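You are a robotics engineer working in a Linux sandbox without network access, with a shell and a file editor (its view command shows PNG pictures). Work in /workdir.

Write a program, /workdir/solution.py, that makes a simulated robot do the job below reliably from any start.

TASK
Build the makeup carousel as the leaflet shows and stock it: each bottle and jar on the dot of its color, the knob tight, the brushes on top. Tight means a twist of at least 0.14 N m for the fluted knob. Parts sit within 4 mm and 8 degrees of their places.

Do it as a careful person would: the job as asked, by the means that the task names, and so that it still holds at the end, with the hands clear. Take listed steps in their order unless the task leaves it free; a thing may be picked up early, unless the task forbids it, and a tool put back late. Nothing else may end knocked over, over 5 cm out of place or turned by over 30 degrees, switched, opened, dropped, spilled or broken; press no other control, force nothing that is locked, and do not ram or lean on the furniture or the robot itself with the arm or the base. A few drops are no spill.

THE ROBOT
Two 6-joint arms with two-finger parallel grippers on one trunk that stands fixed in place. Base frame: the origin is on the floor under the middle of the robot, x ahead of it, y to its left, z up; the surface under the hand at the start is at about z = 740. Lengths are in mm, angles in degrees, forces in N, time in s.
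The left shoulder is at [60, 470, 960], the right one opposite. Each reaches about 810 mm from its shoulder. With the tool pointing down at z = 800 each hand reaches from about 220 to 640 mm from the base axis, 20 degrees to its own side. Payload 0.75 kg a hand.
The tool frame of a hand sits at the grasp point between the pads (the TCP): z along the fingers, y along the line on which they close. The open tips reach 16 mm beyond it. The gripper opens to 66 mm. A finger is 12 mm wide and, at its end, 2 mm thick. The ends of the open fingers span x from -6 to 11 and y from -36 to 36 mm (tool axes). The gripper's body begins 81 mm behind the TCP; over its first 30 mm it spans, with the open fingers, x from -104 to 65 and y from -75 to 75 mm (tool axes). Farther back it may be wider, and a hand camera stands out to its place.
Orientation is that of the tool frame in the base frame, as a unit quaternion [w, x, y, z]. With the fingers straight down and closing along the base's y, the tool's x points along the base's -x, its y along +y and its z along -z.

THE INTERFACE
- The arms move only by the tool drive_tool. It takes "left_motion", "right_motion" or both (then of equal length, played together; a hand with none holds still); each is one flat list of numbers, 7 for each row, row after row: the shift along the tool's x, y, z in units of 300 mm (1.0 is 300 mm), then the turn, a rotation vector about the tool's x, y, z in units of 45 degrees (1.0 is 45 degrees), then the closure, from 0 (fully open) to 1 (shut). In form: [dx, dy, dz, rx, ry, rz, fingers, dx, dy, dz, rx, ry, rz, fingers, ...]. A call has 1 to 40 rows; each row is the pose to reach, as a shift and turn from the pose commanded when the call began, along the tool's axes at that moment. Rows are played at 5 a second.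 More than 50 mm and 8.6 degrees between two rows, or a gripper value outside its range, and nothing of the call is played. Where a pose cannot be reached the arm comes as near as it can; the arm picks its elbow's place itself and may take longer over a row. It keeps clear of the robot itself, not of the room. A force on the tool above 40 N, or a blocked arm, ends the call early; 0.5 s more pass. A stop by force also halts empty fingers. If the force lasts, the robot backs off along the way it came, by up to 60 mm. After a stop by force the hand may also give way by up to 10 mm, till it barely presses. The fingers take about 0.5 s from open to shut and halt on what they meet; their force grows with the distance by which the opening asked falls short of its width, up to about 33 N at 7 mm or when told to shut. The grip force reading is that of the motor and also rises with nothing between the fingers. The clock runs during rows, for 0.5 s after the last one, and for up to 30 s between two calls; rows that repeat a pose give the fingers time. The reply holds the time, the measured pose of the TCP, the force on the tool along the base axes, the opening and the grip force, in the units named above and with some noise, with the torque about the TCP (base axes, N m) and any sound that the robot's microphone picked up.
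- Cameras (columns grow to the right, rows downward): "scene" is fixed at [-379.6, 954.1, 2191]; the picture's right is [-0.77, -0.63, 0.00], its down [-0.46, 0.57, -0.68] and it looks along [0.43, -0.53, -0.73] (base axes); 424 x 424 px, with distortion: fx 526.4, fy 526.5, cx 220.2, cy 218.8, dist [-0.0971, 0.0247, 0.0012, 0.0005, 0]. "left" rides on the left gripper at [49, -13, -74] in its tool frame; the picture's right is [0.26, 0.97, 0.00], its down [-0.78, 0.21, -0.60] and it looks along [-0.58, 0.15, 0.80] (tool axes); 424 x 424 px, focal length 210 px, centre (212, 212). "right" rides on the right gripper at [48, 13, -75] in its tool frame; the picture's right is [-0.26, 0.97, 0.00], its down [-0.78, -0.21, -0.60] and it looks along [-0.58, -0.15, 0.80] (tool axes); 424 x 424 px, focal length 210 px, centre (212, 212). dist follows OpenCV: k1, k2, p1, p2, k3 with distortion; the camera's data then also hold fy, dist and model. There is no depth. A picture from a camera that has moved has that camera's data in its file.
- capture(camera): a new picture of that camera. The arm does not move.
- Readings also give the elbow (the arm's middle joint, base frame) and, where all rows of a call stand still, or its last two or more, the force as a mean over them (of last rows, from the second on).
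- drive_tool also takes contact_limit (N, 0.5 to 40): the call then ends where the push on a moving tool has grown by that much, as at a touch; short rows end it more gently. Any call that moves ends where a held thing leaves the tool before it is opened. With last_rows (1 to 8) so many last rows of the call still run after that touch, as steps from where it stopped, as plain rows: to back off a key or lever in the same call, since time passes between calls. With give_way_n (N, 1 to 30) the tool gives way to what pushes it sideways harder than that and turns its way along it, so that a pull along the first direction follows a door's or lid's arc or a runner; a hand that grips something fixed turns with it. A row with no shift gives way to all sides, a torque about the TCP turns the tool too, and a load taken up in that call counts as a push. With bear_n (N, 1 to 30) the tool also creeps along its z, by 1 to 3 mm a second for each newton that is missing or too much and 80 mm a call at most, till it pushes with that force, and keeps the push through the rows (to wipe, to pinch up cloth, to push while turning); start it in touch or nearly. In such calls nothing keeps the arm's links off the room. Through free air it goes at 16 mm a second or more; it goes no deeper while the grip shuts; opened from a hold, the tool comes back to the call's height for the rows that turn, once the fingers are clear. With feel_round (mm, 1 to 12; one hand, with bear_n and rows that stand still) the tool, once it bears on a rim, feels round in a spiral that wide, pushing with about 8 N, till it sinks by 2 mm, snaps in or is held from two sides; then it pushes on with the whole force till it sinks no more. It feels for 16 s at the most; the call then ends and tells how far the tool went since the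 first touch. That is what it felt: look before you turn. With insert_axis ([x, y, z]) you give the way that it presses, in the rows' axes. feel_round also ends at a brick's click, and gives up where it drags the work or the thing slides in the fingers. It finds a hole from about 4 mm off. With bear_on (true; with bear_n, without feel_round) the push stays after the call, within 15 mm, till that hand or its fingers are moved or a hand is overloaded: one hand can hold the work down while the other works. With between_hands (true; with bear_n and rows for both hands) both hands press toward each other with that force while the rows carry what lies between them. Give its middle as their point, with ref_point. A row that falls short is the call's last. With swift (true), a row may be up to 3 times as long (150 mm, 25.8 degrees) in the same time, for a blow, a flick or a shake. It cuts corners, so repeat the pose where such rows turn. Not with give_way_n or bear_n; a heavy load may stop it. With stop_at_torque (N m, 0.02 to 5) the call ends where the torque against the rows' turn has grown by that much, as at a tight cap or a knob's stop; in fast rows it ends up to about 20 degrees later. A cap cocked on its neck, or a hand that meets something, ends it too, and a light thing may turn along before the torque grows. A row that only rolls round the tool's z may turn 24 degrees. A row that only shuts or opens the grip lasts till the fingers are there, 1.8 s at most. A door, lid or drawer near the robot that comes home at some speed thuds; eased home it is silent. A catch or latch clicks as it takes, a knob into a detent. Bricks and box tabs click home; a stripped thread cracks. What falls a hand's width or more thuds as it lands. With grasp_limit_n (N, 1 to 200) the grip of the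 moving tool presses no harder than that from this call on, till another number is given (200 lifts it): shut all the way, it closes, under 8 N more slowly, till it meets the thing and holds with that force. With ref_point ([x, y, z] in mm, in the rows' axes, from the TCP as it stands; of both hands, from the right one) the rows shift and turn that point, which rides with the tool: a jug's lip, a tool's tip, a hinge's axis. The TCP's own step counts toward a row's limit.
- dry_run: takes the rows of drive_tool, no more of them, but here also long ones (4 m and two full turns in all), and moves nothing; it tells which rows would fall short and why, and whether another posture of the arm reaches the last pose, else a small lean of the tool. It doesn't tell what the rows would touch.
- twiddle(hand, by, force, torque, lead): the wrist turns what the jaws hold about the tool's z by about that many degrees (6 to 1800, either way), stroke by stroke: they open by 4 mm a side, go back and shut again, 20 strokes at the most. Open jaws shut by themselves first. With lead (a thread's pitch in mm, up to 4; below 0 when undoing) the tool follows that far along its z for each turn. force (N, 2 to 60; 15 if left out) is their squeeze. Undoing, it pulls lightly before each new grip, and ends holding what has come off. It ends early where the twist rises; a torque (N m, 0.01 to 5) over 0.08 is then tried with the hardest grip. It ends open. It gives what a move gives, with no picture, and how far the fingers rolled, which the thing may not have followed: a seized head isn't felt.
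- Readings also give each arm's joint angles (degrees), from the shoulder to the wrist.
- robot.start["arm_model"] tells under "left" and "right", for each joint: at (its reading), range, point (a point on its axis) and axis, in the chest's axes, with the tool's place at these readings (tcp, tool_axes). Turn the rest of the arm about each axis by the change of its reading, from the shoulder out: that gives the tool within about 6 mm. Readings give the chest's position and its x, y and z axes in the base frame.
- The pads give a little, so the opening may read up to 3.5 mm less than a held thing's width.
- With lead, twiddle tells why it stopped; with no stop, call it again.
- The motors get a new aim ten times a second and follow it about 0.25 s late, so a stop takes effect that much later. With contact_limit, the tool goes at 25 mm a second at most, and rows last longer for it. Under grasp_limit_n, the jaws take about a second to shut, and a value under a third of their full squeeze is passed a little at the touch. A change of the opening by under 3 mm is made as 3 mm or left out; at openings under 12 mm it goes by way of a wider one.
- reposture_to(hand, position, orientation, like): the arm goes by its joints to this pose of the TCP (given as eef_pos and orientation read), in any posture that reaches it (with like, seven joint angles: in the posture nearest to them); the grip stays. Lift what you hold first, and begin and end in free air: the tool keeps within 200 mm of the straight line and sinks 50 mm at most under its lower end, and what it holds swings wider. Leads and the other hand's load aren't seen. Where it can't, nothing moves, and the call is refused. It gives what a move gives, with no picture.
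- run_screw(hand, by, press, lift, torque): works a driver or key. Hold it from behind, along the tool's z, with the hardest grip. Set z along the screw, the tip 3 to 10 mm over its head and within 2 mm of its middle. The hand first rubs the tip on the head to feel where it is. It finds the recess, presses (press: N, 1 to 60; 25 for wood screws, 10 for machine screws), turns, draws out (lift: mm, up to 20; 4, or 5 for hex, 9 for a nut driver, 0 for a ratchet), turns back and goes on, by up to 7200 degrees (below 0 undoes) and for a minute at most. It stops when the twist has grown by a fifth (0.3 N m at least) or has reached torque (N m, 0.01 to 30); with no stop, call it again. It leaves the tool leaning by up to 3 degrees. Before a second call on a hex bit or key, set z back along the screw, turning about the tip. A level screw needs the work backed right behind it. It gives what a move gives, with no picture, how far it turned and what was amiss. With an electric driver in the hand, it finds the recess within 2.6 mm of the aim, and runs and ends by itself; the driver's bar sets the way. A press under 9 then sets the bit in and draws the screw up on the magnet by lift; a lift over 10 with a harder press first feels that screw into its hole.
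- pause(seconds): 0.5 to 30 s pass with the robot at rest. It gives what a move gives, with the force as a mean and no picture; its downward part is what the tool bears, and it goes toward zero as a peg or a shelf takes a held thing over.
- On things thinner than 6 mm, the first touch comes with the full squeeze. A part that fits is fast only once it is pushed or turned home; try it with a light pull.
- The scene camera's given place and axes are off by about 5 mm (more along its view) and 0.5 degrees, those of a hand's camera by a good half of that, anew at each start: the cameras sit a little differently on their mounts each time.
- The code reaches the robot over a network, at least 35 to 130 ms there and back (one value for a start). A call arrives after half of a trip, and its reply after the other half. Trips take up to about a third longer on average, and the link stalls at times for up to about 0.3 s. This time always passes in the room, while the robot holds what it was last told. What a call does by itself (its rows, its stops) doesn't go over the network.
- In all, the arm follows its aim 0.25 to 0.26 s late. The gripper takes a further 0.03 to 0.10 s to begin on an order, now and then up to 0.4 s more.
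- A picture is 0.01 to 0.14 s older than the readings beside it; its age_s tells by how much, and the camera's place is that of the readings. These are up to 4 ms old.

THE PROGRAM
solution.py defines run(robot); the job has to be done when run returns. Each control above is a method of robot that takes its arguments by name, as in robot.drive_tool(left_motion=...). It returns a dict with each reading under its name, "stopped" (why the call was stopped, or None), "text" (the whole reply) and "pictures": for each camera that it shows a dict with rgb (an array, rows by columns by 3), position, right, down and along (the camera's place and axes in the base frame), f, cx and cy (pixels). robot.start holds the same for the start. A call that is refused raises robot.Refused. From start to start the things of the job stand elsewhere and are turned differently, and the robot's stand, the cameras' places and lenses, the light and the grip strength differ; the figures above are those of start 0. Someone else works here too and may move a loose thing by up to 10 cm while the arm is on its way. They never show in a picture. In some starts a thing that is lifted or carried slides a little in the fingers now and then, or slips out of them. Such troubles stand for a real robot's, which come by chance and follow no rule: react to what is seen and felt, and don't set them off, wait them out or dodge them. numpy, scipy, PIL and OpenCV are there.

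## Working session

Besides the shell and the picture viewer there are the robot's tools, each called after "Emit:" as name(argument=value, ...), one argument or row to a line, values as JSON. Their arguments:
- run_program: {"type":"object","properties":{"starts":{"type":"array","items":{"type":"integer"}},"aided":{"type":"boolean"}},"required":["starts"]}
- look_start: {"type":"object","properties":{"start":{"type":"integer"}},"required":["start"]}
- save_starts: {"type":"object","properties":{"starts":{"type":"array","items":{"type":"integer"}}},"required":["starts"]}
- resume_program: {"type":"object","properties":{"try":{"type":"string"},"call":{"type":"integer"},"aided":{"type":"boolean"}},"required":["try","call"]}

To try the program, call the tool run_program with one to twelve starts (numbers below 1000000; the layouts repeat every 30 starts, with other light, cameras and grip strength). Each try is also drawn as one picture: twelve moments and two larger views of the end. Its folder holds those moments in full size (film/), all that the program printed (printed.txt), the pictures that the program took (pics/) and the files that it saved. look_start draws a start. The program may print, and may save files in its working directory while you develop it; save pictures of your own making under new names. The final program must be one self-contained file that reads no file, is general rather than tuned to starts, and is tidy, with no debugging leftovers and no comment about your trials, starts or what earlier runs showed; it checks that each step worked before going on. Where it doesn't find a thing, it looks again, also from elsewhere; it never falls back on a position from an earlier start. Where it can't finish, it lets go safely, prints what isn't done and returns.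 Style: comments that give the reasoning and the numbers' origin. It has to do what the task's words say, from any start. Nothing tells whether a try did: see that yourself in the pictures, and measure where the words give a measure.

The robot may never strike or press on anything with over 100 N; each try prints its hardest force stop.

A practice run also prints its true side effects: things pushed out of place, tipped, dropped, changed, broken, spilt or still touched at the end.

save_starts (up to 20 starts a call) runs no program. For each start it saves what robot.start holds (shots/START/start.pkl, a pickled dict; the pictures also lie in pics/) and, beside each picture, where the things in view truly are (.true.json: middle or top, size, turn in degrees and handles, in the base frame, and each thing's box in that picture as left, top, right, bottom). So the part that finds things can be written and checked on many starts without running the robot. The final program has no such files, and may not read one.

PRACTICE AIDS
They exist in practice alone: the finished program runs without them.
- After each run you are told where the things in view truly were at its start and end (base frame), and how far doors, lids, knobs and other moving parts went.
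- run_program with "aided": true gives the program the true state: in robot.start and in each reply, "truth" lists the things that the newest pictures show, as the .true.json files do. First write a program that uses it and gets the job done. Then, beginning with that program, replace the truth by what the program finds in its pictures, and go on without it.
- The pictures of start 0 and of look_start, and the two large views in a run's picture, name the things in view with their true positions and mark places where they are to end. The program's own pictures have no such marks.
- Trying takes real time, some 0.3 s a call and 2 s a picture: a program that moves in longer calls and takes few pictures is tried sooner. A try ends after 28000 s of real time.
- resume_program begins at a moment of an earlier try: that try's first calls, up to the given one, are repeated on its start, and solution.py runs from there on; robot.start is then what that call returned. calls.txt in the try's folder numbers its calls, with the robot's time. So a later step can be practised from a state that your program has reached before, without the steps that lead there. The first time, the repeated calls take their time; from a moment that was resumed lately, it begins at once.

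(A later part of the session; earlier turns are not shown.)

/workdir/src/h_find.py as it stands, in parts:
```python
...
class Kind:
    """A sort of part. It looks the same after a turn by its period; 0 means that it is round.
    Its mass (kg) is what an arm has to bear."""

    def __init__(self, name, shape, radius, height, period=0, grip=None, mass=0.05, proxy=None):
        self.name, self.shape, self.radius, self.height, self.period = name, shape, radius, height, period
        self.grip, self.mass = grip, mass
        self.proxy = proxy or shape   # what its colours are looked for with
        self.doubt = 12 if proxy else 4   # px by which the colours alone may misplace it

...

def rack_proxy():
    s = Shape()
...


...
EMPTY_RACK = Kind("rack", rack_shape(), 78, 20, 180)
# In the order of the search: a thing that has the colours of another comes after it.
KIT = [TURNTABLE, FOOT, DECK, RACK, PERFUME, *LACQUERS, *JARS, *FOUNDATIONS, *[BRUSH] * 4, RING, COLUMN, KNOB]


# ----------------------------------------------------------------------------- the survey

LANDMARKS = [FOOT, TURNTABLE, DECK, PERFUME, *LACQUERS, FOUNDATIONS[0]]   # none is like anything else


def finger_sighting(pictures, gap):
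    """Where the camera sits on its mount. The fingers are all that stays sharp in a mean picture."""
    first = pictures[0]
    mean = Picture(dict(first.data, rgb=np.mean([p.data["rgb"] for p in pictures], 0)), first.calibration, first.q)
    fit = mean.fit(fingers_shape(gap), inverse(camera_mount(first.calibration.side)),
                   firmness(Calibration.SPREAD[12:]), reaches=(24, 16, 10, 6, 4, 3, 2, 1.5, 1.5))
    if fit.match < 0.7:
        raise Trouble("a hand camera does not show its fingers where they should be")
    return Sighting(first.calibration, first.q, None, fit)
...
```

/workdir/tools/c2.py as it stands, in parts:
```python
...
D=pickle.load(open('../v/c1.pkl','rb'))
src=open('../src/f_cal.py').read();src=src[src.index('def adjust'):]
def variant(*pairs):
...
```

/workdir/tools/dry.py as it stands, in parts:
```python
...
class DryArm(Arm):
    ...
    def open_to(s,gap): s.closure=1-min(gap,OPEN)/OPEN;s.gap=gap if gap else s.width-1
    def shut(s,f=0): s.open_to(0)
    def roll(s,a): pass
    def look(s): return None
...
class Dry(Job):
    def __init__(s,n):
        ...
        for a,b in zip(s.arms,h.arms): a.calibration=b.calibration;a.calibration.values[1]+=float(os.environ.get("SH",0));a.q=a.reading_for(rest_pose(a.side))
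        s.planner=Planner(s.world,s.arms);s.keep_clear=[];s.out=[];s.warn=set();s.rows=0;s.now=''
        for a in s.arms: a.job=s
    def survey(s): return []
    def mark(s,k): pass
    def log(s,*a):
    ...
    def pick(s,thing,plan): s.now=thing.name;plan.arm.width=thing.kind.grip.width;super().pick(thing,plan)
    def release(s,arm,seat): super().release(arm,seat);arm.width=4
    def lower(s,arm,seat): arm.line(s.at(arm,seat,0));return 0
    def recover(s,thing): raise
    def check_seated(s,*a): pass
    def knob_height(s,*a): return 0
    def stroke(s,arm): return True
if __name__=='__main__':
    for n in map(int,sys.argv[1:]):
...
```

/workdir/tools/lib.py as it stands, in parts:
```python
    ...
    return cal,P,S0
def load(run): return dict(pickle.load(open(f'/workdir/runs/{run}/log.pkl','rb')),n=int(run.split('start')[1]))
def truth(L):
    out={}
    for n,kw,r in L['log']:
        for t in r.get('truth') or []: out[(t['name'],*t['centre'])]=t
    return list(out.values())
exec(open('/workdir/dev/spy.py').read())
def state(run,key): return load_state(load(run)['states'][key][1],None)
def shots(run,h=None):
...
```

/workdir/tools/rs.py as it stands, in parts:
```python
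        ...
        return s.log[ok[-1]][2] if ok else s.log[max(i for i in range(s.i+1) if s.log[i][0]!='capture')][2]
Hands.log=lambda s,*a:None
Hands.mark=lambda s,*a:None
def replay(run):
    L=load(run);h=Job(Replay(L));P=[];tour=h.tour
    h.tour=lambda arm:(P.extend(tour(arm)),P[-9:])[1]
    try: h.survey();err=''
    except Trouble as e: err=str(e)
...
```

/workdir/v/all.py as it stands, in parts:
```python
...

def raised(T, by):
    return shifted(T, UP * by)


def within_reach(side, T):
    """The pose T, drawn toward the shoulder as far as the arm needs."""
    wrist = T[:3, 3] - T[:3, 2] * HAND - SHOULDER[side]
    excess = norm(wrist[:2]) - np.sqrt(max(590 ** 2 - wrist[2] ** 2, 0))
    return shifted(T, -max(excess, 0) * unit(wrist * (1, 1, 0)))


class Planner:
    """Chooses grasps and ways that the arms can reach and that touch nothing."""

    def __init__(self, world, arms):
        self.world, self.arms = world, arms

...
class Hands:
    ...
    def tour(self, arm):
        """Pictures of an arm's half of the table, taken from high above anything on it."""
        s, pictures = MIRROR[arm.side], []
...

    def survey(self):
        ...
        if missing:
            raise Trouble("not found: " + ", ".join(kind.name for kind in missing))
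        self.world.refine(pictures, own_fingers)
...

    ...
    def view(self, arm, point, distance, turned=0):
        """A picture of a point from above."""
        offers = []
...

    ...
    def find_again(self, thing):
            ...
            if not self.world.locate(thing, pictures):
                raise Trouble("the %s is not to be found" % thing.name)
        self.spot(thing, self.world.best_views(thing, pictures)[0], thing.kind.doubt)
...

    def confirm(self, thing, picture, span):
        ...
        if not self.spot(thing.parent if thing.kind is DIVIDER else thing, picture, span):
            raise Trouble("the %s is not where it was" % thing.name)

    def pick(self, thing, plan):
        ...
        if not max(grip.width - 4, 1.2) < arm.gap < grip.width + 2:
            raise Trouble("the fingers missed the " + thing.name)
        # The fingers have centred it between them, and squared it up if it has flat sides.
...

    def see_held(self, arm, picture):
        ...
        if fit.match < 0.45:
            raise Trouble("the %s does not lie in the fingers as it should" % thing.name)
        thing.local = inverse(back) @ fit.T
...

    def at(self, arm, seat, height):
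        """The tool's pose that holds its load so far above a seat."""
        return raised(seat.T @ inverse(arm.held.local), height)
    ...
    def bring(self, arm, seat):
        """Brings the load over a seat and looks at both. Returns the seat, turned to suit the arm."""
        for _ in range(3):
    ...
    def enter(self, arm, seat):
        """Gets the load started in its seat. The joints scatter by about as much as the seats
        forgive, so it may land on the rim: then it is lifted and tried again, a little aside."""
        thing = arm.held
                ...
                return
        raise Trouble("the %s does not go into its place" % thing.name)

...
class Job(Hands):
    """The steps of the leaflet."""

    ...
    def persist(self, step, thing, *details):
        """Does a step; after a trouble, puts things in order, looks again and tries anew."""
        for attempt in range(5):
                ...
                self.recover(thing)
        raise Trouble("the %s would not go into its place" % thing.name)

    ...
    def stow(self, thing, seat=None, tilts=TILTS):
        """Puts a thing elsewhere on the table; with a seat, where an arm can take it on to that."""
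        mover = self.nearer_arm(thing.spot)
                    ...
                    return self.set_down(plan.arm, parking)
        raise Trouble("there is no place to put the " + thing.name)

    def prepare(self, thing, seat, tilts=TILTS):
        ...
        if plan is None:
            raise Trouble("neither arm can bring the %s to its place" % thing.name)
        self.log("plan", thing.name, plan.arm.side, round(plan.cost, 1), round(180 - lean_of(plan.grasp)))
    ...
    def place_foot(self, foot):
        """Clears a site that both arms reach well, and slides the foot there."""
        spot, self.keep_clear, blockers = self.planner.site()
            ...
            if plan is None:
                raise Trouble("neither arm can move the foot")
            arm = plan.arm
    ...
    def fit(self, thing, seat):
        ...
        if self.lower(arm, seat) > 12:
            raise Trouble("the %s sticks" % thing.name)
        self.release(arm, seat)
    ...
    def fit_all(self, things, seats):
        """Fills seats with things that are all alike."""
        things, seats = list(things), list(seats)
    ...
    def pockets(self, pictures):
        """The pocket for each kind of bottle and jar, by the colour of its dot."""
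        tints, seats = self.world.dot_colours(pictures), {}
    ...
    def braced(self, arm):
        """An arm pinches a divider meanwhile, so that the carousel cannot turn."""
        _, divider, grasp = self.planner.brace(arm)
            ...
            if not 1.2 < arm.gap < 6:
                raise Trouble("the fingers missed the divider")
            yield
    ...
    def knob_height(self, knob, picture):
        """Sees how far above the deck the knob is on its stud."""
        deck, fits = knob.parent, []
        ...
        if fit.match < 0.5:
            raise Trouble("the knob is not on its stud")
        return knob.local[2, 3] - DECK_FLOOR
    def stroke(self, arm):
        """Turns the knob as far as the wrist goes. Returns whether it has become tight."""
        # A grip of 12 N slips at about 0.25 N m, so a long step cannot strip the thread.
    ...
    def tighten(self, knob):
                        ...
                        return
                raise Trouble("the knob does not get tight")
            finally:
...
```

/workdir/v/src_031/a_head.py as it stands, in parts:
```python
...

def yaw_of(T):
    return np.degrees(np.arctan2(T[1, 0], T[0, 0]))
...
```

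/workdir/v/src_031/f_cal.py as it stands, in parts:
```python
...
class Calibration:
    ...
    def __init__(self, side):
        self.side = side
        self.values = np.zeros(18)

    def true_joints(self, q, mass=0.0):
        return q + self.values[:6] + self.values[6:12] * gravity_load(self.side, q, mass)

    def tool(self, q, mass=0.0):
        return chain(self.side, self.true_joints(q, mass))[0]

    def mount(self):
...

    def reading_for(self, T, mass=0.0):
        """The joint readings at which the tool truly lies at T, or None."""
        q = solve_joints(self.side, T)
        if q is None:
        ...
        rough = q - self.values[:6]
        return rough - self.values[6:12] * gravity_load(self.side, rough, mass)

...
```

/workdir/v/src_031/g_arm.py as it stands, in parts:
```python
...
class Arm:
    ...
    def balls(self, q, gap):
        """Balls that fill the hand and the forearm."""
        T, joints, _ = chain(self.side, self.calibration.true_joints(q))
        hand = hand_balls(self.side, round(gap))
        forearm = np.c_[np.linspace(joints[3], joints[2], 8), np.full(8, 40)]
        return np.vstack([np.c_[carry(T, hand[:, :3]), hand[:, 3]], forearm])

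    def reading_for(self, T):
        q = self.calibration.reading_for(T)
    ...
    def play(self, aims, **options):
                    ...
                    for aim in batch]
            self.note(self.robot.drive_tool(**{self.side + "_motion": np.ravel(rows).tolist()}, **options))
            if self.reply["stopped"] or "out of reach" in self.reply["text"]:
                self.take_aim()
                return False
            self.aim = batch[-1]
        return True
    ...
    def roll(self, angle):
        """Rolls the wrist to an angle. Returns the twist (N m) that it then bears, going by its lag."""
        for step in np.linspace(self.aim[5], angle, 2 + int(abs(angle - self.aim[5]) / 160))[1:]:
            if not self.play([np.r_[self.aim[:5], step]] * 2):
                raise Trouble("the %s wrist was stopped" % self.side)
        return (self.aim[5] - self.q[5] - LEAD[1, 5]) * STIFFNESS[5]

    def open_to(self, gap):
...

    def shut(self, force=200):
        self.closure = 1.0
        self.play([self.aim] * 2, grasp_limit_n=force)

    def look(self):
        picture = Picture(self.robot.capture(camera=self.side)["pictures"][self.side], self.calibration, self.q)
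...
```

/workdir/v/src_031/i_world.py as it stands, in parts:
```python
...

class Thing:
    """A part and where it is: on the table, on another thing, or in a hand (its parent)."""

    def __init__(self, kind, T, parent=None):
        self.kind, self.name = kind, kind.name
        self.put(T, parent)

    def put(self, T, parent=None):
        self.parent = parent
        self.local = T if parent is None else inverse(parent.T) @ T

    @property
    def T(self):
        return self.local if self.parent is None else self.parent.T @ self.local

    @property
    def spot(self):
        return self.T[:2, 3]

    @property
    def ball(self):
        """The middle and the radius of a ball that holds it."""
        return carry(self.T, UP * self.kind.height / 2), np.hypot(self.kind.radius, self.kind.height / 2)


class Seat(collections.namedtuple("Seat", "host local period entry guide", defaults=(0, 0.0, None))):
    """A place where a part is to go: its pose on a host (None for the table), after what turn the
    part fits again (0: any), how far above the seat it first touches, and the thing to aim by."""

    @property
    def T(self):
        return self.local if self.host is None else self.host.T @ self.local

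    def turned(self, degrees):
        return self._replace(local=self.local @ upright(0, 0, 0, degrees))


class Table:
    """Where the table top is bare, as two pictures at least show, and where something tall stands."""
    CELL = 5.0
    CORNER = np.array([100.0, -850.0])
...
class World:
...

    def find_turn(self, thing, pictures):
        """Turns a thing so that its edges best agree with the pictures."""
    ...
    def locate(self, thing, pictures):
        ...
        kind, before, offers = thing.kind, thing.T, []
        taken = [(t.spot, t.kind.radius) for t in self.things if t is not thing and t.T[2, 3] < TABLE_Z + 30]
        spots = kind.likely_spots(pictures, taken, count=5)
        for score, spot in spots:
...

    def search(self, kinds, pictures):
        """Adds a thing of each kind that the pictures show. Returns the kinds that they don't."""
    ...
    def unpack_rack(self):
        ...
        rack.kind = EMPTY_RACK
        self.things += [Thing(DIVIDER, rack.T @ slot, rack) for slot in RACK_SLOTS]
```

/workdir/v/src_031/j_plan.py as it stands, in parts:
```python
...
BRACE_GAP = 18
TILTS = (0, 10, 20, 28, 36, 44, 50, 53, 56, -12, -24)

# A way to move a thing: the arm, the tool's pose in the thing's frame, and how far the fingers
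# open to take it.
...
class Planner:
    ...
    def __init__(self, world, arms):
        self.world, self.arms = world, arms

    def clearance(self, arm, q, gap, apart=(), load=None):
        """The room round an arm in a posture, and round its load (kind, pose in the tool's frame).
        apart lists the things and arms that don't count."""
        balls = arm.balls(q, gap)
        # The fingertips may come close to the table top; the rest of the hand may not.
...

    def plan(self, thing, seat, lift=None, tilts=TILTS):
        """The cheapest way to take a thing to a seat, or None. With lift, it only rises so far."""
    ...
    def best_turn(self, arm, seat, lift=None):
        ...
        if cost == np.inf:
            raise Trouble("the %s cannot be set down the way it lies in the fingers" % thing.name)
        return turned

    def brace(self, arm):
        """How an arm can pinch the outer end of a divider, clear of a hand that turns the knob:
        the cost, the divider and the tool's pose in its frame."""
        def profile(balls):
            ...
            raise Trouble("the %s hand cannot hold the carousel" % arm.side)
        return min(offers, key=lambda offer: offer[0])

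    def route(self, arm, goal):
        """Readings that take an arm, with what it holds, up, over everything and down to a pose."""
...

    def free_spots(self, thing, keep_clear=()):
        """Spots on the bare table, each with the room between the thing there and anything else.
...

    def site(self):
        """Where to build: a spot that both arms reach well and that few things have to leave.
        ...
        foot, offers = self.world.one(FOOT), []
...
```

```bash
cd /workdir/tools
cat > p.py <<'E'
from ed import *
edit('src/a_head.py',
('''def yaw_of(T):''','''def raised(T, by):
    return shifted(T, UP * by)


def spun(T, degrees, pivot=None):
    """The pose T, turned about the vertical through a point (its own origin, if none is given)."""
    pivot = T[:3, 3] if pivot is None else np.asarray(pivot, float)
    return upright(*pivot, degrees) @ shifted(T, -pivot)


def unturned(T):
    """The frame at the origin of T that has the base's axes, given in the frame T."""
    return pose(R=T[:3, :3].T)


def yaw_of(T):'''))
edit('src/f_cal.py',
('''        self.values = np.zeros(18)
''','''        self.values = np.zeros(18)
        self.sag = 0.0   # how much lower the hand lies near the table than the values have it
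'''),
('''    def true_joints(self, q, mass=0.0):
        return q + self.values[:6] + self.values[6:12] * gravity_load(self.side, q, mass)

    def tool(self, q, mass=0.0):
        return chain(self.side, self.true_joints(q, mass))[0]
''','''    def true_joints(self, q):
        return q + self.values[:6] + self.values[6:12] * gravity_load(self.side, q)

    def tool(self, q):
        return raised(chain(self.side, self.true_joints(q))[0], -self.sag)
'''),
('''    def reading_for(self, T, mass=0.0):''','''    def reading_for(self, T):'''),
('''q = solve_joints(self.side, T)''','''q = solve_joints(self.side, raised(T, self.sag))'''),
('gravity_load(self.side, rough, mass)','gravity_load(self.side, rough)'))
edit('src/g_arm.py',
('''        T, joints, _ = chain(self.side, self.calibration.true_joints(q))
        hand = hand_balls(self.side, round(gap))
''','''        T, joints = self.calibration.tool(q), chain(self.side, self.calibration.true_joints(q))[1]
        hand = hand_balls(self.side, round(gap))
'''),
('''        """Rolls the wrist to an angle. Returns the twist (N m) that it then bears, going by its lag."""
''','''        """Rolls the downward hand to an angle. Returns the twist (N m) that the wrist then bears,
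        its own friction included: the mean of what its lag and the torque reading tell."""
'''),
('''        return (self.aim[5] - self.q[5] - LEAD[1, 5]) * STIFFNESS[5]
''','''        return ((self.aim[5] - self.q[5]) * STIFFNESS[5] + self.reply[self.side + "_torque"][2]) / 2
'''),
('''    def shut(self, force=200):
        self.closure = 1.0
        self.play([self.aim] * 2, grasp_limit_n=force)
''','''    def shut(self):
        self.closure = 1.0
        self.play([self.aim] * 2, grasp_limit_n=200)
'''),
('''    def look(self):''','''    def relax(self):
        """Stops pressing on what the hand has met."""
        self.play([self.q + self.lead(self.q, np.zeros(6, int))] * 2)

    def look(self):'''))
edit('src/h_find.py',
('''    Its mass (kg) is what an arm has to bear."""

    def __init__(self, name, shape, radius, height, period=0, grip=None, mass=0.05, proxy=None):
        self.name, self.shape, self.radius, self.height, self.period = name, shape, radius, height, period
        self.grip, self.mass = grip, mass
''','''    Its mass (kg) is what an arm has to bear, and its lead the point that enters its seat first."""

    def __init__(self, name, shape, radius, height, period=0, grip=None, mass=0.05, proxy=None, lead=(0, 0, 0)):
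        self.name, self.shape, self.radius, self.height, self.period = name, shape, radius, height, period
        self.grip, self.mass, self.lead = grip, mass, lead
'''))
between('src/h_find.py','def rack_proxy','# In the order of the search','''def lump(paint, radius, z0, z1):
    s = Shape()
    s.solid(paint, prism(polygon(radius), z0, z1))
    return s


def rack_proxy():
    s = lump("pink", 40, 30, 80)
    s.solid(None, prism(rectangle(104, 116), 0, 20))
    return s


FOOT = Kind("foot", foot_shape(), 75, 52, 0, Grip([(0, 0, 38)], 16, 0), 0.0)   # it is never lifted
RING = Kind("glide ring", ring_shape(), 28, 12, 0, Grip([(0, 0, 10.5)], 56, 0))
TURNTABLE = Kind("turntable", turntable_shape(), 113, 38, 360, Grip([(0, 0, 19)], 24, 90), 0.35)
JARS = [Kind(p + " jar", jar_shape(p), 20.4, 40, 0, Grip([(0, 0, 29)], 40.8, 0)) for p in ("yellow", "teal")]
LACQUERS = [Kind(p + " lacquer", lacquer_shape(p), 15, 74, 0, Grip([(0, 0, 56)], 16.2, 0)) for p in ("purple", "red")]
PERFUME = Kind("perfume", bottle_shape("blue", 45, 23.4, 56, "gold", 79), 26, 79, 180, Grip([(0, 0, 68)], 19, 0))
FOUNDATIONS = [Kind(p + " foundation", bottle_shape(p, 27.3, 27.3, 59.4, "black", 83), 20, 83, 90,
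                    Grip([(0, 0, 72)], 19, 0)) for p in ("tan", "brown")]
COLUMN = Kind("column", column_shape(), 24, 122, 90, Grip([(0, 0, 82)], 46, 90), 0.1)
DIVIDER = Kind("divider", add_divider(Shape()), 44, 100, 360, Grip([(-16, 0, 80), (-20, 0, 88)], 4, 180), lead=(-44, 0, 0))
DECK = Kind("deck", deck_shape(), 70, 20, 90, Grip([(*at, 17.5) for at in CUPS], 30, 0), 0.12)
KNOB = Kind("knob", knob_shape(), 14.8, 37, 0, Grip([(0, 0, 26)], 29.6, 0))
BRUSH = Kind("brush", brush_shape(), 17.3, 70, 0, Grip([(0, 0, 57)], 34.8, 0))
RACK = Kind("rack", rack_shape(RACK_SLOTS), 70, 104, 180, proxy=rack_proxy())
EMPTY_RACK = Kind("rack", rack_shape(), 78, 20, 180, proxy=lump("rack", 52, 0, 20))
''')
edit('src/h_find.py',
('''KIT = [TURNTABLE, FOOT, DECK, RACK, PERFUME, *LACQUERS, *JARS, *FOUNDATIONS, *[BRUSH] * 4, RING, COLUMN, KNOB]
''','''KIT = [TURNTABLE, FOOT, DECK, RACK, PERFUME, *LACQUERS, *JARS, *FOUNDATIONS, *[BRUSH] * 4, RING, COLUMN, KNOB]


def toppled(kind, paint, middle, height, rolls=(0,), slope=0):
    """How a part lies once it has fallen over. It is looked for by the paint that it has round the
    point middle mm up its axis; that point is then height mm above the table. Returns a kind that
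    stands for this patch of paint, and the part's poses in that kind's frame."""
    patch = Kind(kind.name, kind.shape, height, 2 * height, proxy=lump(paint, 0.9 * height, 0, 1.8 * height))
    return patch, [pose(UP * height, turn(1, 90 - slope) @ turn(2, roll)) @ pose(-UP * middle) for roll in rolls]


TOPPLED = {PERFUME: toppled(PERFUME, "blue", 28, 11.7, (90,)), COLUMN: toppled(COLUMN, "white", 51, 22.5, (0, 34, 56)),
           KNOB: toppled(KNOB, "gold", 24, 14.5), BRUSH: toppled(BRUSH, "bristle", 58, 16.6, slope=5),
           **{kind: toppled(kind, kind.name.split()[0], middle, height) for kinds, middle, height in
              ((JARS, 16, 20), (LACQUERS, 19, 15), (FOUNDATIONS, 30, 13.7)) for kind in kinds}}
'''))
between('src/i_world.py','class Thing','class Table','''class Thing:
    """A part and where it is: on the table, on another thing, or in a hand (its parent)."""

    def __init__(self, kind, T, parent=None):
        self.kind, self.name = kind, kind.name
        self.seat = None   # where it has been built in
        self.home = None   # for a part that cannot stand by itself: where it can be put back
        self.put(T, parent)

    def put(self, T, parent=None):
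        self.parent = parent
        self.local = T if parent is None else inverse(parent.T) @ T

    def slide(self, T):
        """Moves it toward a pose as far as it goes by sliding and turning on what it rests on."""
        level = unturned(self.T)
        d = offset(self.T @ level, T @ level)
        self.put(shifted(spun(self.T, d[5]), (*d[:2], 0)), self.parent)

    @property
    def T(self):
        return self.local if self.parent is None else self.parent.T @ self.local

    @property
    def spot(self):
        return self.T[:2, 3]

    @property
    def lies(self):
        return lean_of(self.T) > 45

    @property
    def ball(self):
        """The middle and the radius of a ball that holds it."""
        return carry(self.T, UP * self.kind.height / 2), np.hypot(self.kind.radius, self.kind.height / 2)

    def depth(self, T):
        """How far the fingertips of a tool at T reach below its top."""
        return carry(self.T, self.kind.balls[:, :3])[:, 2].max() - carry(T, PAD)[2] + 9


class Seat(collections.namedtuple("Seat", "host local period entry guide play", defaults=(0, 0.0, None, 1.3))):
    """A place where a part is to go: its pose on a host (None for the table), after what turn the
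    part fits again (0: any), how far above the seat it first touches, the thing to aim by, and
    from how far aside the part still finds its way in."""

    @property
    def T(self):
        return self.local if self.host is None else self.host.T @ self.local

    @property
    def inside(self):
        """Below this height, the part is past the chamfers, which are up to 5 mm deep."""
        return self.entry - min(6.5, self.entry / 2)

    def turned(self, degrees):
        return self._replace(local=spun(self.local, degrees))


''')
between('src/i_world.py','    def find_turn','    def search(','''    def find_turn(self, thing, pictures, turns, span, pivot=None):
        """Gives a thing the one of some turns at which its edges best agree with the pictures."""
        poses = [spun(thing.T, by, pivot) for by in turns]
        if pictures and len(poses) > 1:
            scores = [[score for score, _ in p.search(thing.kind.shape, inverse(p.camera) @ poses, span)] for p in pictures]
            thing.put(poses[np.sum(scores, 0).argmax()], thing.parent)

    def sight(self, thing, picture, span, spreads=(6, 6, 6, 2, 2, 5)):
        """Fits a thing to a picture, up to span pixels from where it is expected. The spreads of
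        its pose hold in the base's axes."""
        shape, others = thing.kind.shape, self.in_the_way(thing, picture.camera)
        expected = inverse(picture.camera) @ thing.T
        (_, start), = picture.search(shape, [expected], span, others)
        return picture.fit(shape, expected, firmness(spreads, unturned(thing.T)), others, start=start)

    def sight_among(self, thing, picture, poses, span, prior):
        """The best fit of a thing near any of many poses."""
        shape, others = thing.kind.shape, self.in_the_way(thing, picture.camera)
        poses = inverse(picture.camera) @ poses
        results = picture.search(shape, poses, span, others)
        best = np.argsort([-score for score, _ in results])[:6]
        return max((picture.fit(shape, poses[i], prior, others, start=results[i][1]) for i in best), key=evidence)

    def locate(self, thing, pictures, may_lie=False):
        """Puts a thing where the pictures show one on the table. Returns whether they do."""
        kind, before, offers = thing.kind, thing.T, []
        taken = [(t.spot, t.kind.radius) for t in self.loose() if t is not thing]
        ways = [(kind, [np.eye(4)])] + [TOPPLED[kind] for _ in range(may_lie and kind in TOPPLED)]
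        for finder, rests in ways:
            turns = np.arange(0, max(kind.period, 1) if finder is kind else 360, min(6, 300 / kind.radius))
            spots = finder.likely_spots(pictures, taken, count=5)
            for (score, spot), rest in itertools.product(spots, rests):
                if score > max(0.25, 0.6 * spots[0][0]):
                    thing.put(upright(*spot, TABLE_Z) @ rest)
                    views = self.best_views(thing, pictures)[:3]
                    self.find_turn(thing, views[:2], turns, finder.doubt, (*spot, 0))
                    fits = [self.sight(thing, p, finder.doubt) for p in views]
                    if fits:
                        thing.slide(views[0].camera @ fits[0].T)
                        offers.append((np.sqrt(score) * np.mean([fit.match for fit in fits]) ** 2, thing.T))
        merit, T = max(offers, key=lambda offer: offer[0], default=(0, None))
        thing.put(T if merit > 0.25 else before)
        return merit > 0.25

''')
edit('src/i_world.py',
('''        self.things += [Thing(DIVIDER, rack.T @ slot, rack) for slot in RACK_SLOTS]
''','''        for slot in RACK_SLOTS:
            self.things.append(Thing(DIVIDER, rack.T @ slot, rack))
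            self.things[-1].home = Seat(rack, slot, 180, 16, rack)
'''))
E
python3 p.py; git -C /workdir status 2>/dev/null | head -1; cp -r ../src ../v/src_pre_k
```

```text
(no output)
```

```bash
cd /workdir/tools; cat > p.py <<'E'
from ed import *
edit('src/i_world.py',
('for t in self.loose() if t is not thing]\n        ways','for t in self.things if t is not thing and t.T[2, 3] < TABLE_Z + 30]\n        ways'),
('''        ways = [(kind, [np.eye(4)])] + [TOPPLED[kind] for _ in range(may_lie and kind in TOPPLED)]
''','''        ways = [(kind, [np.eye(4)])] + ([TOPPLED[kind]] if may_lie and kind in TOPPLED else [])
'''),
('''                    if fits:
                        thing.slide(views[0].camera @ fits[0].T)
                        offers.append((np.sqrt(score) * np.mean([fit.match for fit in fits]) ** 2, thing.T))
''','''                    if fits and may_lie:
                        thing.slide(views[0].camera @ fits[0].T)
                    offers.append((score * np.mean([fit.match for fit in fits] or [0]) ** 2, thing.T))
'''),('merit > 0.25','merit > 0.2'))
edit('src/j_plan.py',
('''def raised(T, by):
    return shifted(T, UP * by)


''',''),
('''# A way to move''','''REST_TILTS = (40, 50, 60, 75, 90)   # for a part that lies; from its axis, like TILTS

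# A way to move'''),
('''TILTS = (0, 10, 20, 28, 36, 44, 50, 53, 56, -12, -24)

''','''TILTS = (0, 10, 20, 28, 36, 44, 50, 53, 56, -12, -24)
'''))
between('src/j_plan.py','    def plan(self','    def brace','''    def grasps(self, arm, thing):
        """The tool's poses, in a thing's frame, in which an arm might hold it: (cost, pose)."""
        grip = thing.kind.grip
        if thing.lies:
            # The tool slants toward the thing's foot, so that it can also hold it upright.
            down = heading(-thing.T[2, :2])
            for tilt, way in itertools.product(REST_TILTS, (1, -1)):
                yield 0.0, leaning(grip.points[0], down + 90 - 90 * way, tilt * way) @ pose(-PAD)
            return
        for point, yaw, tilt in itertools.product(grip.points, turns(grip.period), TILTS):
            if not grip.period:   # one of the turns is to point straight away from the shoulder
                yaw += heading(carry(thing.T, point)[:2] - SHOULDER[arm.side][:2]) - yaw_of(thing.T)
            # A tool that leans backward hides the seat from its camera. A deep grip is the safer.
            cost = (tilt / (40 if tilt > 0 else 18)) ** 2 + 2 * (tilt > 45) + 0.1 * (point[2] - grip.points[0][2])
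            # At the very end of the reach, the fingers' last millimetres have to do.
            yield cost, leaning(point, yaw, tilt) @ pose(-PAD - UP * 4 * (tilt > 45))

    def plan(self, thing, seat, lift=None):
        """The cheapest way to take a thing to a seat, or None. With lift, it only rises so far."""
        width, options, known = thing.kind.grip.width, [], {}
        opening = min(OPEN, width + (13 if thing.kind is DIVIDER else 22))

        def cached(function, arm, T, *more):
            key = (function, arm, *np.round(T[:3].ravel(), 2), more[0])
            if key not in known:
                known[key] = function(arm, T, *more)
            return known[key]

        for arm in self.arms:
            for cost, grasp in self.grasps(arm, thing):
                T = thing.T @ grasp
                cost += self.posture_cost(arm, T, lift or max(TRAVEL_Z - thing.T[2, 3], 35), thing.kind.mass)
                if thing.kind is FOOT:   # it is best pushed with a pad, not dragged by their friction
                    cost += 1.5 - 1.5 * abs(T[:2, 1] @ unit(seat.T[:2, 3] - thing.spot))
                if cost < np.inf:
                    for end in (seat.turned(by).T @ grasp for by in turns(seat.period)):
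                        total = cost + 1.5 * cached(self.posture_cost, arm, end, lift or self.lift_over(seat), thing.kind.mass)
                        if total < np.inf:
                            options.append((Plan(total, arm, grasp, opening), T, end))
        best = None
        for plan, T, end in sorted(options, key=lambda option: option[0].cost):
            if best and plan.cost >= best.cost:
                break
            cost = plan.cost + cached(self.crowding, plan.arm, T, opening, [thing])
            if cost < (best.cost if best else np.inf):
                cost += cached(self.crowding, plan.arm, end, width + 9, [thing])
                if cost < (best.cost if best else np.inf):
                    best = plan._replace(cost=cost)
        return best

    def best_turn(self, arm, seat, lift=None):
        """The seat, turned so that the arm best brings what it holds there; None if it can't."""
        thing, offers = arm.held, []
        for by in turns(seat.period):
            turned = seat.turned(by)
            T = turned.T @ inverse(thing.local)
            cost = 1.5 * self.posture_cost(arm, T, lift or self.lift_over(seat), arm.mass)
            if cost < np.inf:
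                offers.append((cost + self.crowding(arm, T, thing.kind.grip.width + 9, [thing]), turned))
        cost, turned = min(offers, key=lambda offer: offer[0], default=(np.inf, None))
        return turned if cost < np.inf else None

    def viewpoint(self, arm, point, distance, turned):
        """A pose from which an arm's camera sees a point from above, some distance away. The hand
        is turned by about so many degrees from pointing away from its shoulder."""
        outward, offers = heading(point[:2] - SHOULDER[arm.side][:2]), []
        for yaw, tilt, farther in itertools.product(range(-180, 180, 30), (-20, -5, 10, 25), (0, 50)):
            # The camera looks at the fingertips, so the point is put a little beyond them.
            T = leaning(point, yaw, tilt) @ pose(np.array([0.33, 0, -0.94]) * (distance + farther) + (-48, 0, 75))
            T = raised(T, max(0, TRAVEL_Z + 20 - T[2, 3]))
            cost = (wrap(yaw - turned - outward) / 60) ** 2 + (tilt / 30) ** 2 + farther / 25
            offers.append((cost + strain(arm.calibration.reading_for(T)), T))
        for cost, T in sorted(offers, key=lambda offer: offer[0]):
            if cost < np.inf and self.clearance(arm, arm.reading_for(T), OPEN, self.arms) > 15:
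                return T
        return within_reach(arm.side, leaning((*point[:2], TRAVEL_Z + 110), outward, 30))

''')
between('src/j_plan.py','    def free_spots','    def site','''    def parking(self, thing, mover, taker):
        """Seats on the bare table, the best first, that one arm reaches and another reaches with ease."""
        spots = np.mgrid[220:660:15.0, -640:640:15.0].reshape(2, -1).T
        discs = [(t.spot, t.kind.radius) for t in self.world.loose() if t is not thing] + self.keep_clear
        room = np.min([np.linalg.norm(spots - at, axis=1) - radius for at, radius in discs], 0)
        room = np.minimum(room, self.world.table.room(spots) + 15) - thing.kind.radius
        spots, room = spots[room > 28], room[room > 28]
        costs = np.maximum(0, 1 - room / 70) * 3 + np.linalg.norm(spots - thing.spot, axis=1) / 400
        for arm, far in ((mover, 620), (taker, 530)):
            reach = np.linalg.norm(spots - SHOULDER[arm.side][:2], axis=1)
            costs += (np.maximum(0, reach - far) ** 2 + np.maximum(0, 280 - reach) ** 2) / 45 ** 2
        seats = []
        for spot in spots[np.argsort(costs)]:
            if all(norm(spot - seat.T[:2, 3]) > 40 for seat in seats) and len(seats) < 10:
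                seats.append(Seat(None, upright(*spot, TABLE_Z)))
        return seats

    def stowage(self, thing, seat=None):
        """A plan and a parking place for a thing, or None. With a seat, an arm has to be able to
        take it on from there to that."""
        mover, here, parent = self.nearer_arm(thing.spot), thing.T, thing.parent
        for taker in self.arms[::-1] if seat else [mover]:
            for parking in self.parking(thing, mover, taker):
                plan = self.plan(thing, parking)
                thing.put(parking.T)
                onward = plan and (not seat or self.plan(thing, seat))
                thing.put(here, parent)
                if onward:
                    return plan, parking
        if thing.lies:   # it is laid across the arm's way first, which makes it easy to stand up
            for parking in self.parking(thing, mover, mover):
                spot = parking.T[:2, 3]
                across = heading(spot - SHOULDER[mover.side][:2]) + 90 - heading(here[:2, 2])
                parking = Seat(None, shifted(spun(here, across), (*(spot - thing.spot), 0)), 180)
                plan = self.plan(thing, parking)
                if plan:
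                    return plan, parking
        return None

''')
edit('src/j_plan.py',
('''        self.world, self.arms = world, arms
''','''        self.world, self.arms = world, arms
        self.keep_clear = []   # discs (spot, radius) on which nothing is to be parked

    def nearer_arm(self, spot):
        return min(self.arms, key=lambda arm: norm(spot - SHOULDER[arm.side][:2]))
'''),
('''        Returns it, the discs that are to stay clear, and the things that stand in them."""''','''        Returns it and these things, and keeps the foot's way there clear from now on."""'''),
('''        cost, *choice = min(offers, key=lambda offer: offer[0], default=(np.inf,))
        if cost == np.inf:
            raise Trouble("no room for the carousel within reach of both arms")
        return choice
''','''        cost, *choice = min(offers, key=lambda offer: offer[0], default=(np.inf,))
        if cost == np.inf:
            raise Trouble("no room for the carousel within reach of both arms")
        spot, self.keep_clear, blockers = choice
        return spot, blockers
'''))
E
python3 p.py
cat > ../src/k_hands.py <<'E'


# ------------------------------------------------------------------------------- looking

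def rest_pose(side):
    return leaning((300, -470 * MIRROR[side], 1080), 0, 0)


# The right hand's views for the survey (x, y, z, yaw, tilt), mirrored for the left one. They
# cover the table between them, and differ in every joint, which the calibration needs.
VIEWS = ((260, -440, 1030, 15, -10), (420, -480, 1090, 105, -20), (480, -500, 1090, 90, -10),
         (400, -500, 1040, -30, 0), (360, -380, 1060, 15, -20), (340, -260, 1030, 15, -20),
         (460, -180, 1060, -60, -10), (360, -60, 1000, 60, -10), (260, -100, 1030, 30, -10))
RESTING = (6, 6, 0.15, 0.1, 0.1, 4)   # spreads of a thing that can only have slid and turned
# Of an outline in its right place, 0.65 and more lies on edges; in a wrong place, under 0.5.
SEEN = 0.56
GLIMPSE = 0.08   # a smaller share of an outline tells nothing


class Eyes:
    """Moves the hand cameras about, and keeps the world model true to their pictures."""

    def __init__(self, robot):
        self.world = World()
        self.arms = [Arm(robot, "left"), Arm(robot, "right")]
        self.planner = Planner(self.world, self.arms)

    def tour(self, arm, aside=0):
        """Pictures of an arm's half of the table, taken from high above anything on it."""
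        s, pictures = MIRROR[arm.side], []
        for x, y, z, yaw, tilt in VIEWS:
            T = leaning((x - abs(aside) / 2, y * s, z), (yaw + aside) * s, tilt)
            arm.track(swing(arm.q, arm.reading_for(T)))
            pictures.append(arm.look())
        arm.track(swing(arm.q, arm.reading_for(rest_pose(arm.side))))
        return pictures

    def survey(self, aside):
        """Calibrates both arms and finds the kit, with the views turned aside by some degrees."""
        for arm in self.arms:
            arm.calibration = Calibration(arm.side)
            arm.track(swing(arm.q, arm.reading_for(rest_pose(arm.side))))
        tours = [self.tour(arm, aside) for arm in self.arms]
        own_fingers = [finger_sighting(tour, OPEN) for tour in tours]
        adjust(own_fingers, {})
        pictures = tours[0] + tours[1]
        for p in pictures:
            p.cover_fingers(OPEN)
        sightings, places = colour_sightings(pictures)
        adjust(own_fingers + sightings, places)
        # The landmarks' edges sharpen the calibration enough to tell the smaller things apart.
        for kinds in (LANDMARKS, KIT):
            self.world.things = []
            missing = self.world.search(kinds, pictures)
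            self.world.refine(pictures, own_fingers)
        if missing:
            raise Trouble("not found: " + ", ".join(kind.name for kind in missing))
        self.world.table = Table(pictures, self.world.things)
        self.world.unpack_rack()

    def park(self, arm):
        if norm(arm.T[:2, 3] - rest_pose(arm.side)[:2, 3]) > 40 or arm.T[2, 3] < 1040:
            arm.track(self.planner.route(arm, rest_pose(arm.side)))

    def travel(self, arm, T):
        for other in self.arms:
            if other is not arm and other.closure < 1:
                self.park(other)
        arm.track(self.planner.route(arm, T))

    def view(self, arm, point, distance, turned=0):
        """A picture of a point from above."""
        self.travel(arm, self.planner.viewpoint(arm, point, distance, turned))
        arm.open_to(OPEN)
        return arm.look()

    def spot(self, thing, picture, span=3):
        """Corrects the place of a thing at rest. Returns whether it is there, or None if it is hidden."""
        fit = self.world.sight(thing, picture, span, RESTING)
        if fit.visible > GLIMPSE and fit.match < 0.7 and thing.kind in (TURNTABLE, DECK):
            # These turn at a touch, with all that is on them.
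            before = thing.local
            self.world.find_turn(thing, [picture], np.arange(-44, 45, 2), 5)
            fit = max(fit, self.world.sight(thing, picture, 5, RESTING), key=evidence)
            thing.local = before
        self.log("spot", thing.name, offset(thing.T, picture.camera @ fit.T)[[0, 1, 2, 5]], round(fit.match, 2), round(fit.visible, 2))
        if fit.visible < GLIMPSE:
            return None
        if fit.match > SEEN:
            thing.slide(picture.camera @ fit.T)
        return fit.match > SEEN

    def find_again(self, thing):
        """Looks for a thing round its last place, and then all over the table, standing or toppled.
        Returns whether it was found."""
        arm, last, pictures = self.planner.nearer_arm(thing.spot), np.array([*thing.spot, TABLE_Z]), []

        def found():
            return (self.world.locate(thing, pictures, may_lie=True)
                    and self.spot(thing, self.world.best_views(thing, pictures)[0], 6))

        for turned in (0, 70, -70):
            pictures.append(self.view(arm, last, 330, turned))
            if len(pictures) > 1 and found():
                return True
        for arm in self.arms:
            self.park(arm)
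        pictures = self.tour(self.arms[0]) + self.tour(self.arms[1])
        return bool(found())

    def gauge(self, arm, thing):
        """Takes out what height error the survey has left, by how big a wide part looks from close
        by. Returns the pictures."""
        pictures = [self.view(arm, thing.T[:3, 3], 220, turned) for turned in (50, -50)]
        fits = [(p, self.world.sight(thing, p, 6, (5, 5, 5, 1, 1, 4))) for p in pictures]
        poses = [p.camera @ fit.T for p, fit in fits if fit.match > SEEN]
        self.log("gauge", arm.side, [(round((p.camera @ f.T)[2, 3] - thing.T[2, 3], 1), round(f.match, 2)) for p, f in fits])
        if poses:
            arm.calibration.sag += np.clip(np.mean([T[2, 3] for T in poses]) - thing.T[2, 3], -4, 4)
        self.spot(thing, pictures[-1], 6)
        return pictures

    def see_held(self, arm, picture):
        """Corrects how the load lies in the fingers. Returns by how much (mm) its foot was off,
        or None if it is not to be made out."""
        thing, shape = arm.held, arm.held.kind.shape
        back, about = inverse(arm.calibration.mount()), inverse(thing.local) @ pose(PAD)
        expected = back @ thing.local
        fit = picture.fit(shape, expected, firmness((0.7, 0.4, 0.3, 0.5, 1.5, 1.5), about), reaches=(6, 4, 3, 2, 1.5, 1.5))
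        self.log("held", offset(expected @ about, fit.T @ about), round(fit.match, 2), round(fit.visible, 2))
        # Between flat pads it can slide two ways and swing about the line on which they close.
        for far, good in ((9, 0.72), (21, 0.6)):
            if fit.match < good:
                slides = itertools.product(range(-far, far + 1, 3), range(-6, 22, 3), range(-15 - far, 16 + far, 4))
                poses = [picture.camera @ expected @ about @ nudge((x, 0, z, 0, swung, 0)) @ inverse(about)
                         for x, z, swung in slides]
                best = World().sight_among(thing, picture, poses, 3, firmness((4, 0.5, 4, 1, 5, 3), about))
                self.log("slid?", offset(expected @ about, best.T @ about), round(best.match, 2), round(best.visible, 2))
                fit = best if evidence(best) > 1.2 * evidence(fit) else fit
        if fit.match < 0.45:
            return None
        thing.local = inverse(back) @ fit.T
        return norm(offset(expected, fit.T)[:3])

    def see_pressing(self, arm, seat):
        """Looks how the load lies while it may press on its seat. Returns the nudge of its lead from
        where that belongs, and by how many degrees the push rocks the carousel."""
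        picture, guide, lead = arm.look(), seat.guide, pose(arm.held.kind.lead)
        self.see_held(arm, picture)
        T = guide.T
        if guide.kind in (TURNTABLE, DECK):
            # It rocks about the edge of the glide ring, by up to 5 degrees.
            ring = self.world.one(RING)
            pivot = upright(*ring.spot, ring.T[2, 3] + RING.height, heading((seat.T @ lead)[:2, 3] - ring.spot))
            pivot = pivot @ pose((RING.radius, 0, 0))
            poses = [pivot @ nudge((0, 0, 0, 0, rock, 0)) @ inverse(pivot) @ spun(T, yaw)
                     for rock in (0, 2.5, 5) for yaw in (-3, 0, 3)]
            fit = self.world.sight_among(guide, picture, poses, 2, firmness((2, 2, 0.3, 1, 2, 4), inverse(T) @ pivot))
            self.log("rocked", offset(T, picture.camera @ fit.T), round(fit.match, 2), round(fit.visible, 2))
            if fit.visible > GLIMPSE:
                T = picture.camera @ fit.T if fit.match > SEEN else T
        lie = offset(T @ inverse(guide.T) @ seat.T @ lead, arm.held.T @ lead)
        self.log("lie", lie, round(lean_of(T), 1), arm.reply[arm.side + "_force"])
        return lie, lean_of(T)

    def see_seated(self, thing, picture):
        """Whether a picture shows a thing in its seat (True), amiss near it (its pose) or not at all (None)."""
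        seat, radius = thing.seat, thing.ball[1]
        self.spot(seat.guide, picture)
        fit = self.world.sight(thing, picture, 2, (0.7, 0.7, 4, 0.7, 0.7, 2))
        if fit.match < 0.68 and fit.visible > GLIMPSE:
            leans = np.arange(-3, 4) * min(8, 200 / radius)
            poses = [raised(thing.T, height) @ nudge((0, 0, 0, a, b, c)) for height, a, b, c in itertools.product(
                np.linspace(0, min(seat.entry + 2, 24), 3), leans, leans, leans[::3] if thing.kind.period else [0])]
            amiss = self.world.sight_among(thing, picture, poses, 6, firmness((3, 3, 4, 4, 4, 6)))
            fit = amiss if evidence(amiss) > 1.2 * evidence(fit) else fit
        T = picture.camera @ fit.T
        d = offset(thing.T, T)
        self.log("after", d, round(fit.match, 2), round(fit.visible, 2))
        if fit.match < 0.6 or fit.visible < GLIMPSE:
            return None
        # The turntable is judged by its height alone: it hides the foot, which may have been pushed.
        aside = norm(d[:2]) * (thing.kind is not TURNTABLE)
        return True if aside < 4.5 and d[2] < min(6, seat.entry / 2) and lean_of(T) < 6 else T


# ------------------------------------------------------------------------------ handling

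class Hands(Eyes):
    """Picks things up and sets them down."""

    def confirm(self, thing, picture, span):
        # Seen edge on, a divider hardly shows its place. What it stands in does.
        if not self.spot(thing.parent if thing.kind is DIVIDER else thing, picture, span):
            raise Trouble("the %s is not where it was" % thing.name)

    def pick(self, thing, plan):
        arm, width = plan.arm, thing.kind.grip.width
        T = thing.T @ plan.grasp
        depth = thing.depth(T)
        behind = T @ pose((0, 0, max(depth + 50, TRAVEL_Z - T[2, 3] + 17) / T[2, 2]))
        direct = lean_of(T) > 135 and strain(arm.calibration.reading_for(behind)) < np.inf
        if direct:
            self.travel(arm, behind)
            arm.open_to(OPEN)
        self.confirm(thing, arm.look() if direct else self.view(arm, thing.T[:3, 3], 260), 8)
        over = raised(thing.T @ plan.grasp, depth + 12)
        if direct:
            arm.line(over, 15)
        else:
            self.travel(arm, over)
        self.confirm(thing, arm.look(), 5)
        arm.open_to(plan.opening)
        T = thing.T @ plan.grasp
        arm.line(raised(T, depth + 3), 15)
        arm.line(T, 8)
        arm.settle(T, PAD, (1.2, 1.2, 1.3, 2, 2, 2), 4)
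        arm.shut()
        self.log("grip", arm.gap, offset(T, arm.T))
        if not max(width - 4, 1.2) < arm.gap < width + 2:
            arm.open_to(plan.opening)
            raise Trouble("the fingers missed the " + thing.name)
        # The fingers have centred it between them, and squared it up if it has flat sides.
        miss = carry(inverse(arm.T) @ T, PAD) - PAD
        thing.parent, thing.local = arm, pose(miss * (1, 0, 1)) @ inverse(plan.grasp)
        arm.held = thing

    def at(self, arm, seat, height):
        """The tool's pose that holds its load so far above a seat."""
        return raised(seat.T @ inverse(arm.held.local), height)

    def height(self, arm, seat):
        return arm.held.T[2, 3] - seat.T[2, 3]

    def aim(self, arm, seat):
        """Looks at the load and at its seat. Returns by how much the load had slid, or None."""
        picture = arm.look()
        slid = self.see_held(arm, picture)
        if seat.guide and self.spot(seat.guide, picture, 4) is False and seat.guide.parent is None:
            raise Trouble("the %s is not where it was" % seat.guide.name)
        return slid

    def bring(self, arm, seat):
        """Brings the load over a seat and looks at both. Returns the seat, turned to suit the arm."""
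        for _ in range(3):
            turned = self.planner.best_turn(arm, seat)
            if turned is None:
                raise Trouble("the %s cannot be set down the way it lies in the fingers" % arm.held.name)
            self.travel(arm, self.at(arm, turned, seat.entry + 25))
            slid = self.aim(arm, seat)
            if slid is None and seat.host:
                raise Trouble("the %s does not lie in the fingers as it should" % arm.held.name)
            if slid is None or slid < 6:
                break
        return turned

    def enter(self, arm, seat):
        """Gets the load started in its seat. The joints scatter by about as much as the seats
        forgive, so it may land on the rim: then it is lifted and tried again, a little aside."""
        thing = arm.held
        for attempt in range(24):
            # The golden angle spreads the later tries evenly round the aim.
            aside = turn(2, 137.5 * attempt)[:, 0] * seat.play / 2 * np.sqrt(max(attempt - 2, 0))
            arm.line(shifted(self.at(arm, seat, seat.entry + 3), aside), 8)
            if attempt:
                self.aim(arm, seat)
            over = shifted(self.at(arm, seat, seat.entry + 3), aside)
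            arm.settle(over, carry(thing.local, thing.kind.lead), (0.8, 0.8, 2, 1.5, 1.5, 2), 3)
            for push in (0, 4):
                arm.line(raised(over, -3 - min(9, seat.entry + 1.5) - push), 4, free=False)
                lie, rock = self.see_pressing(arm, seat)
                if askew(lie):
                    break
                if lie[2] < seat.inside:
                    return
                if lie[2] > seat.entry - 2 or rock > 2.5:
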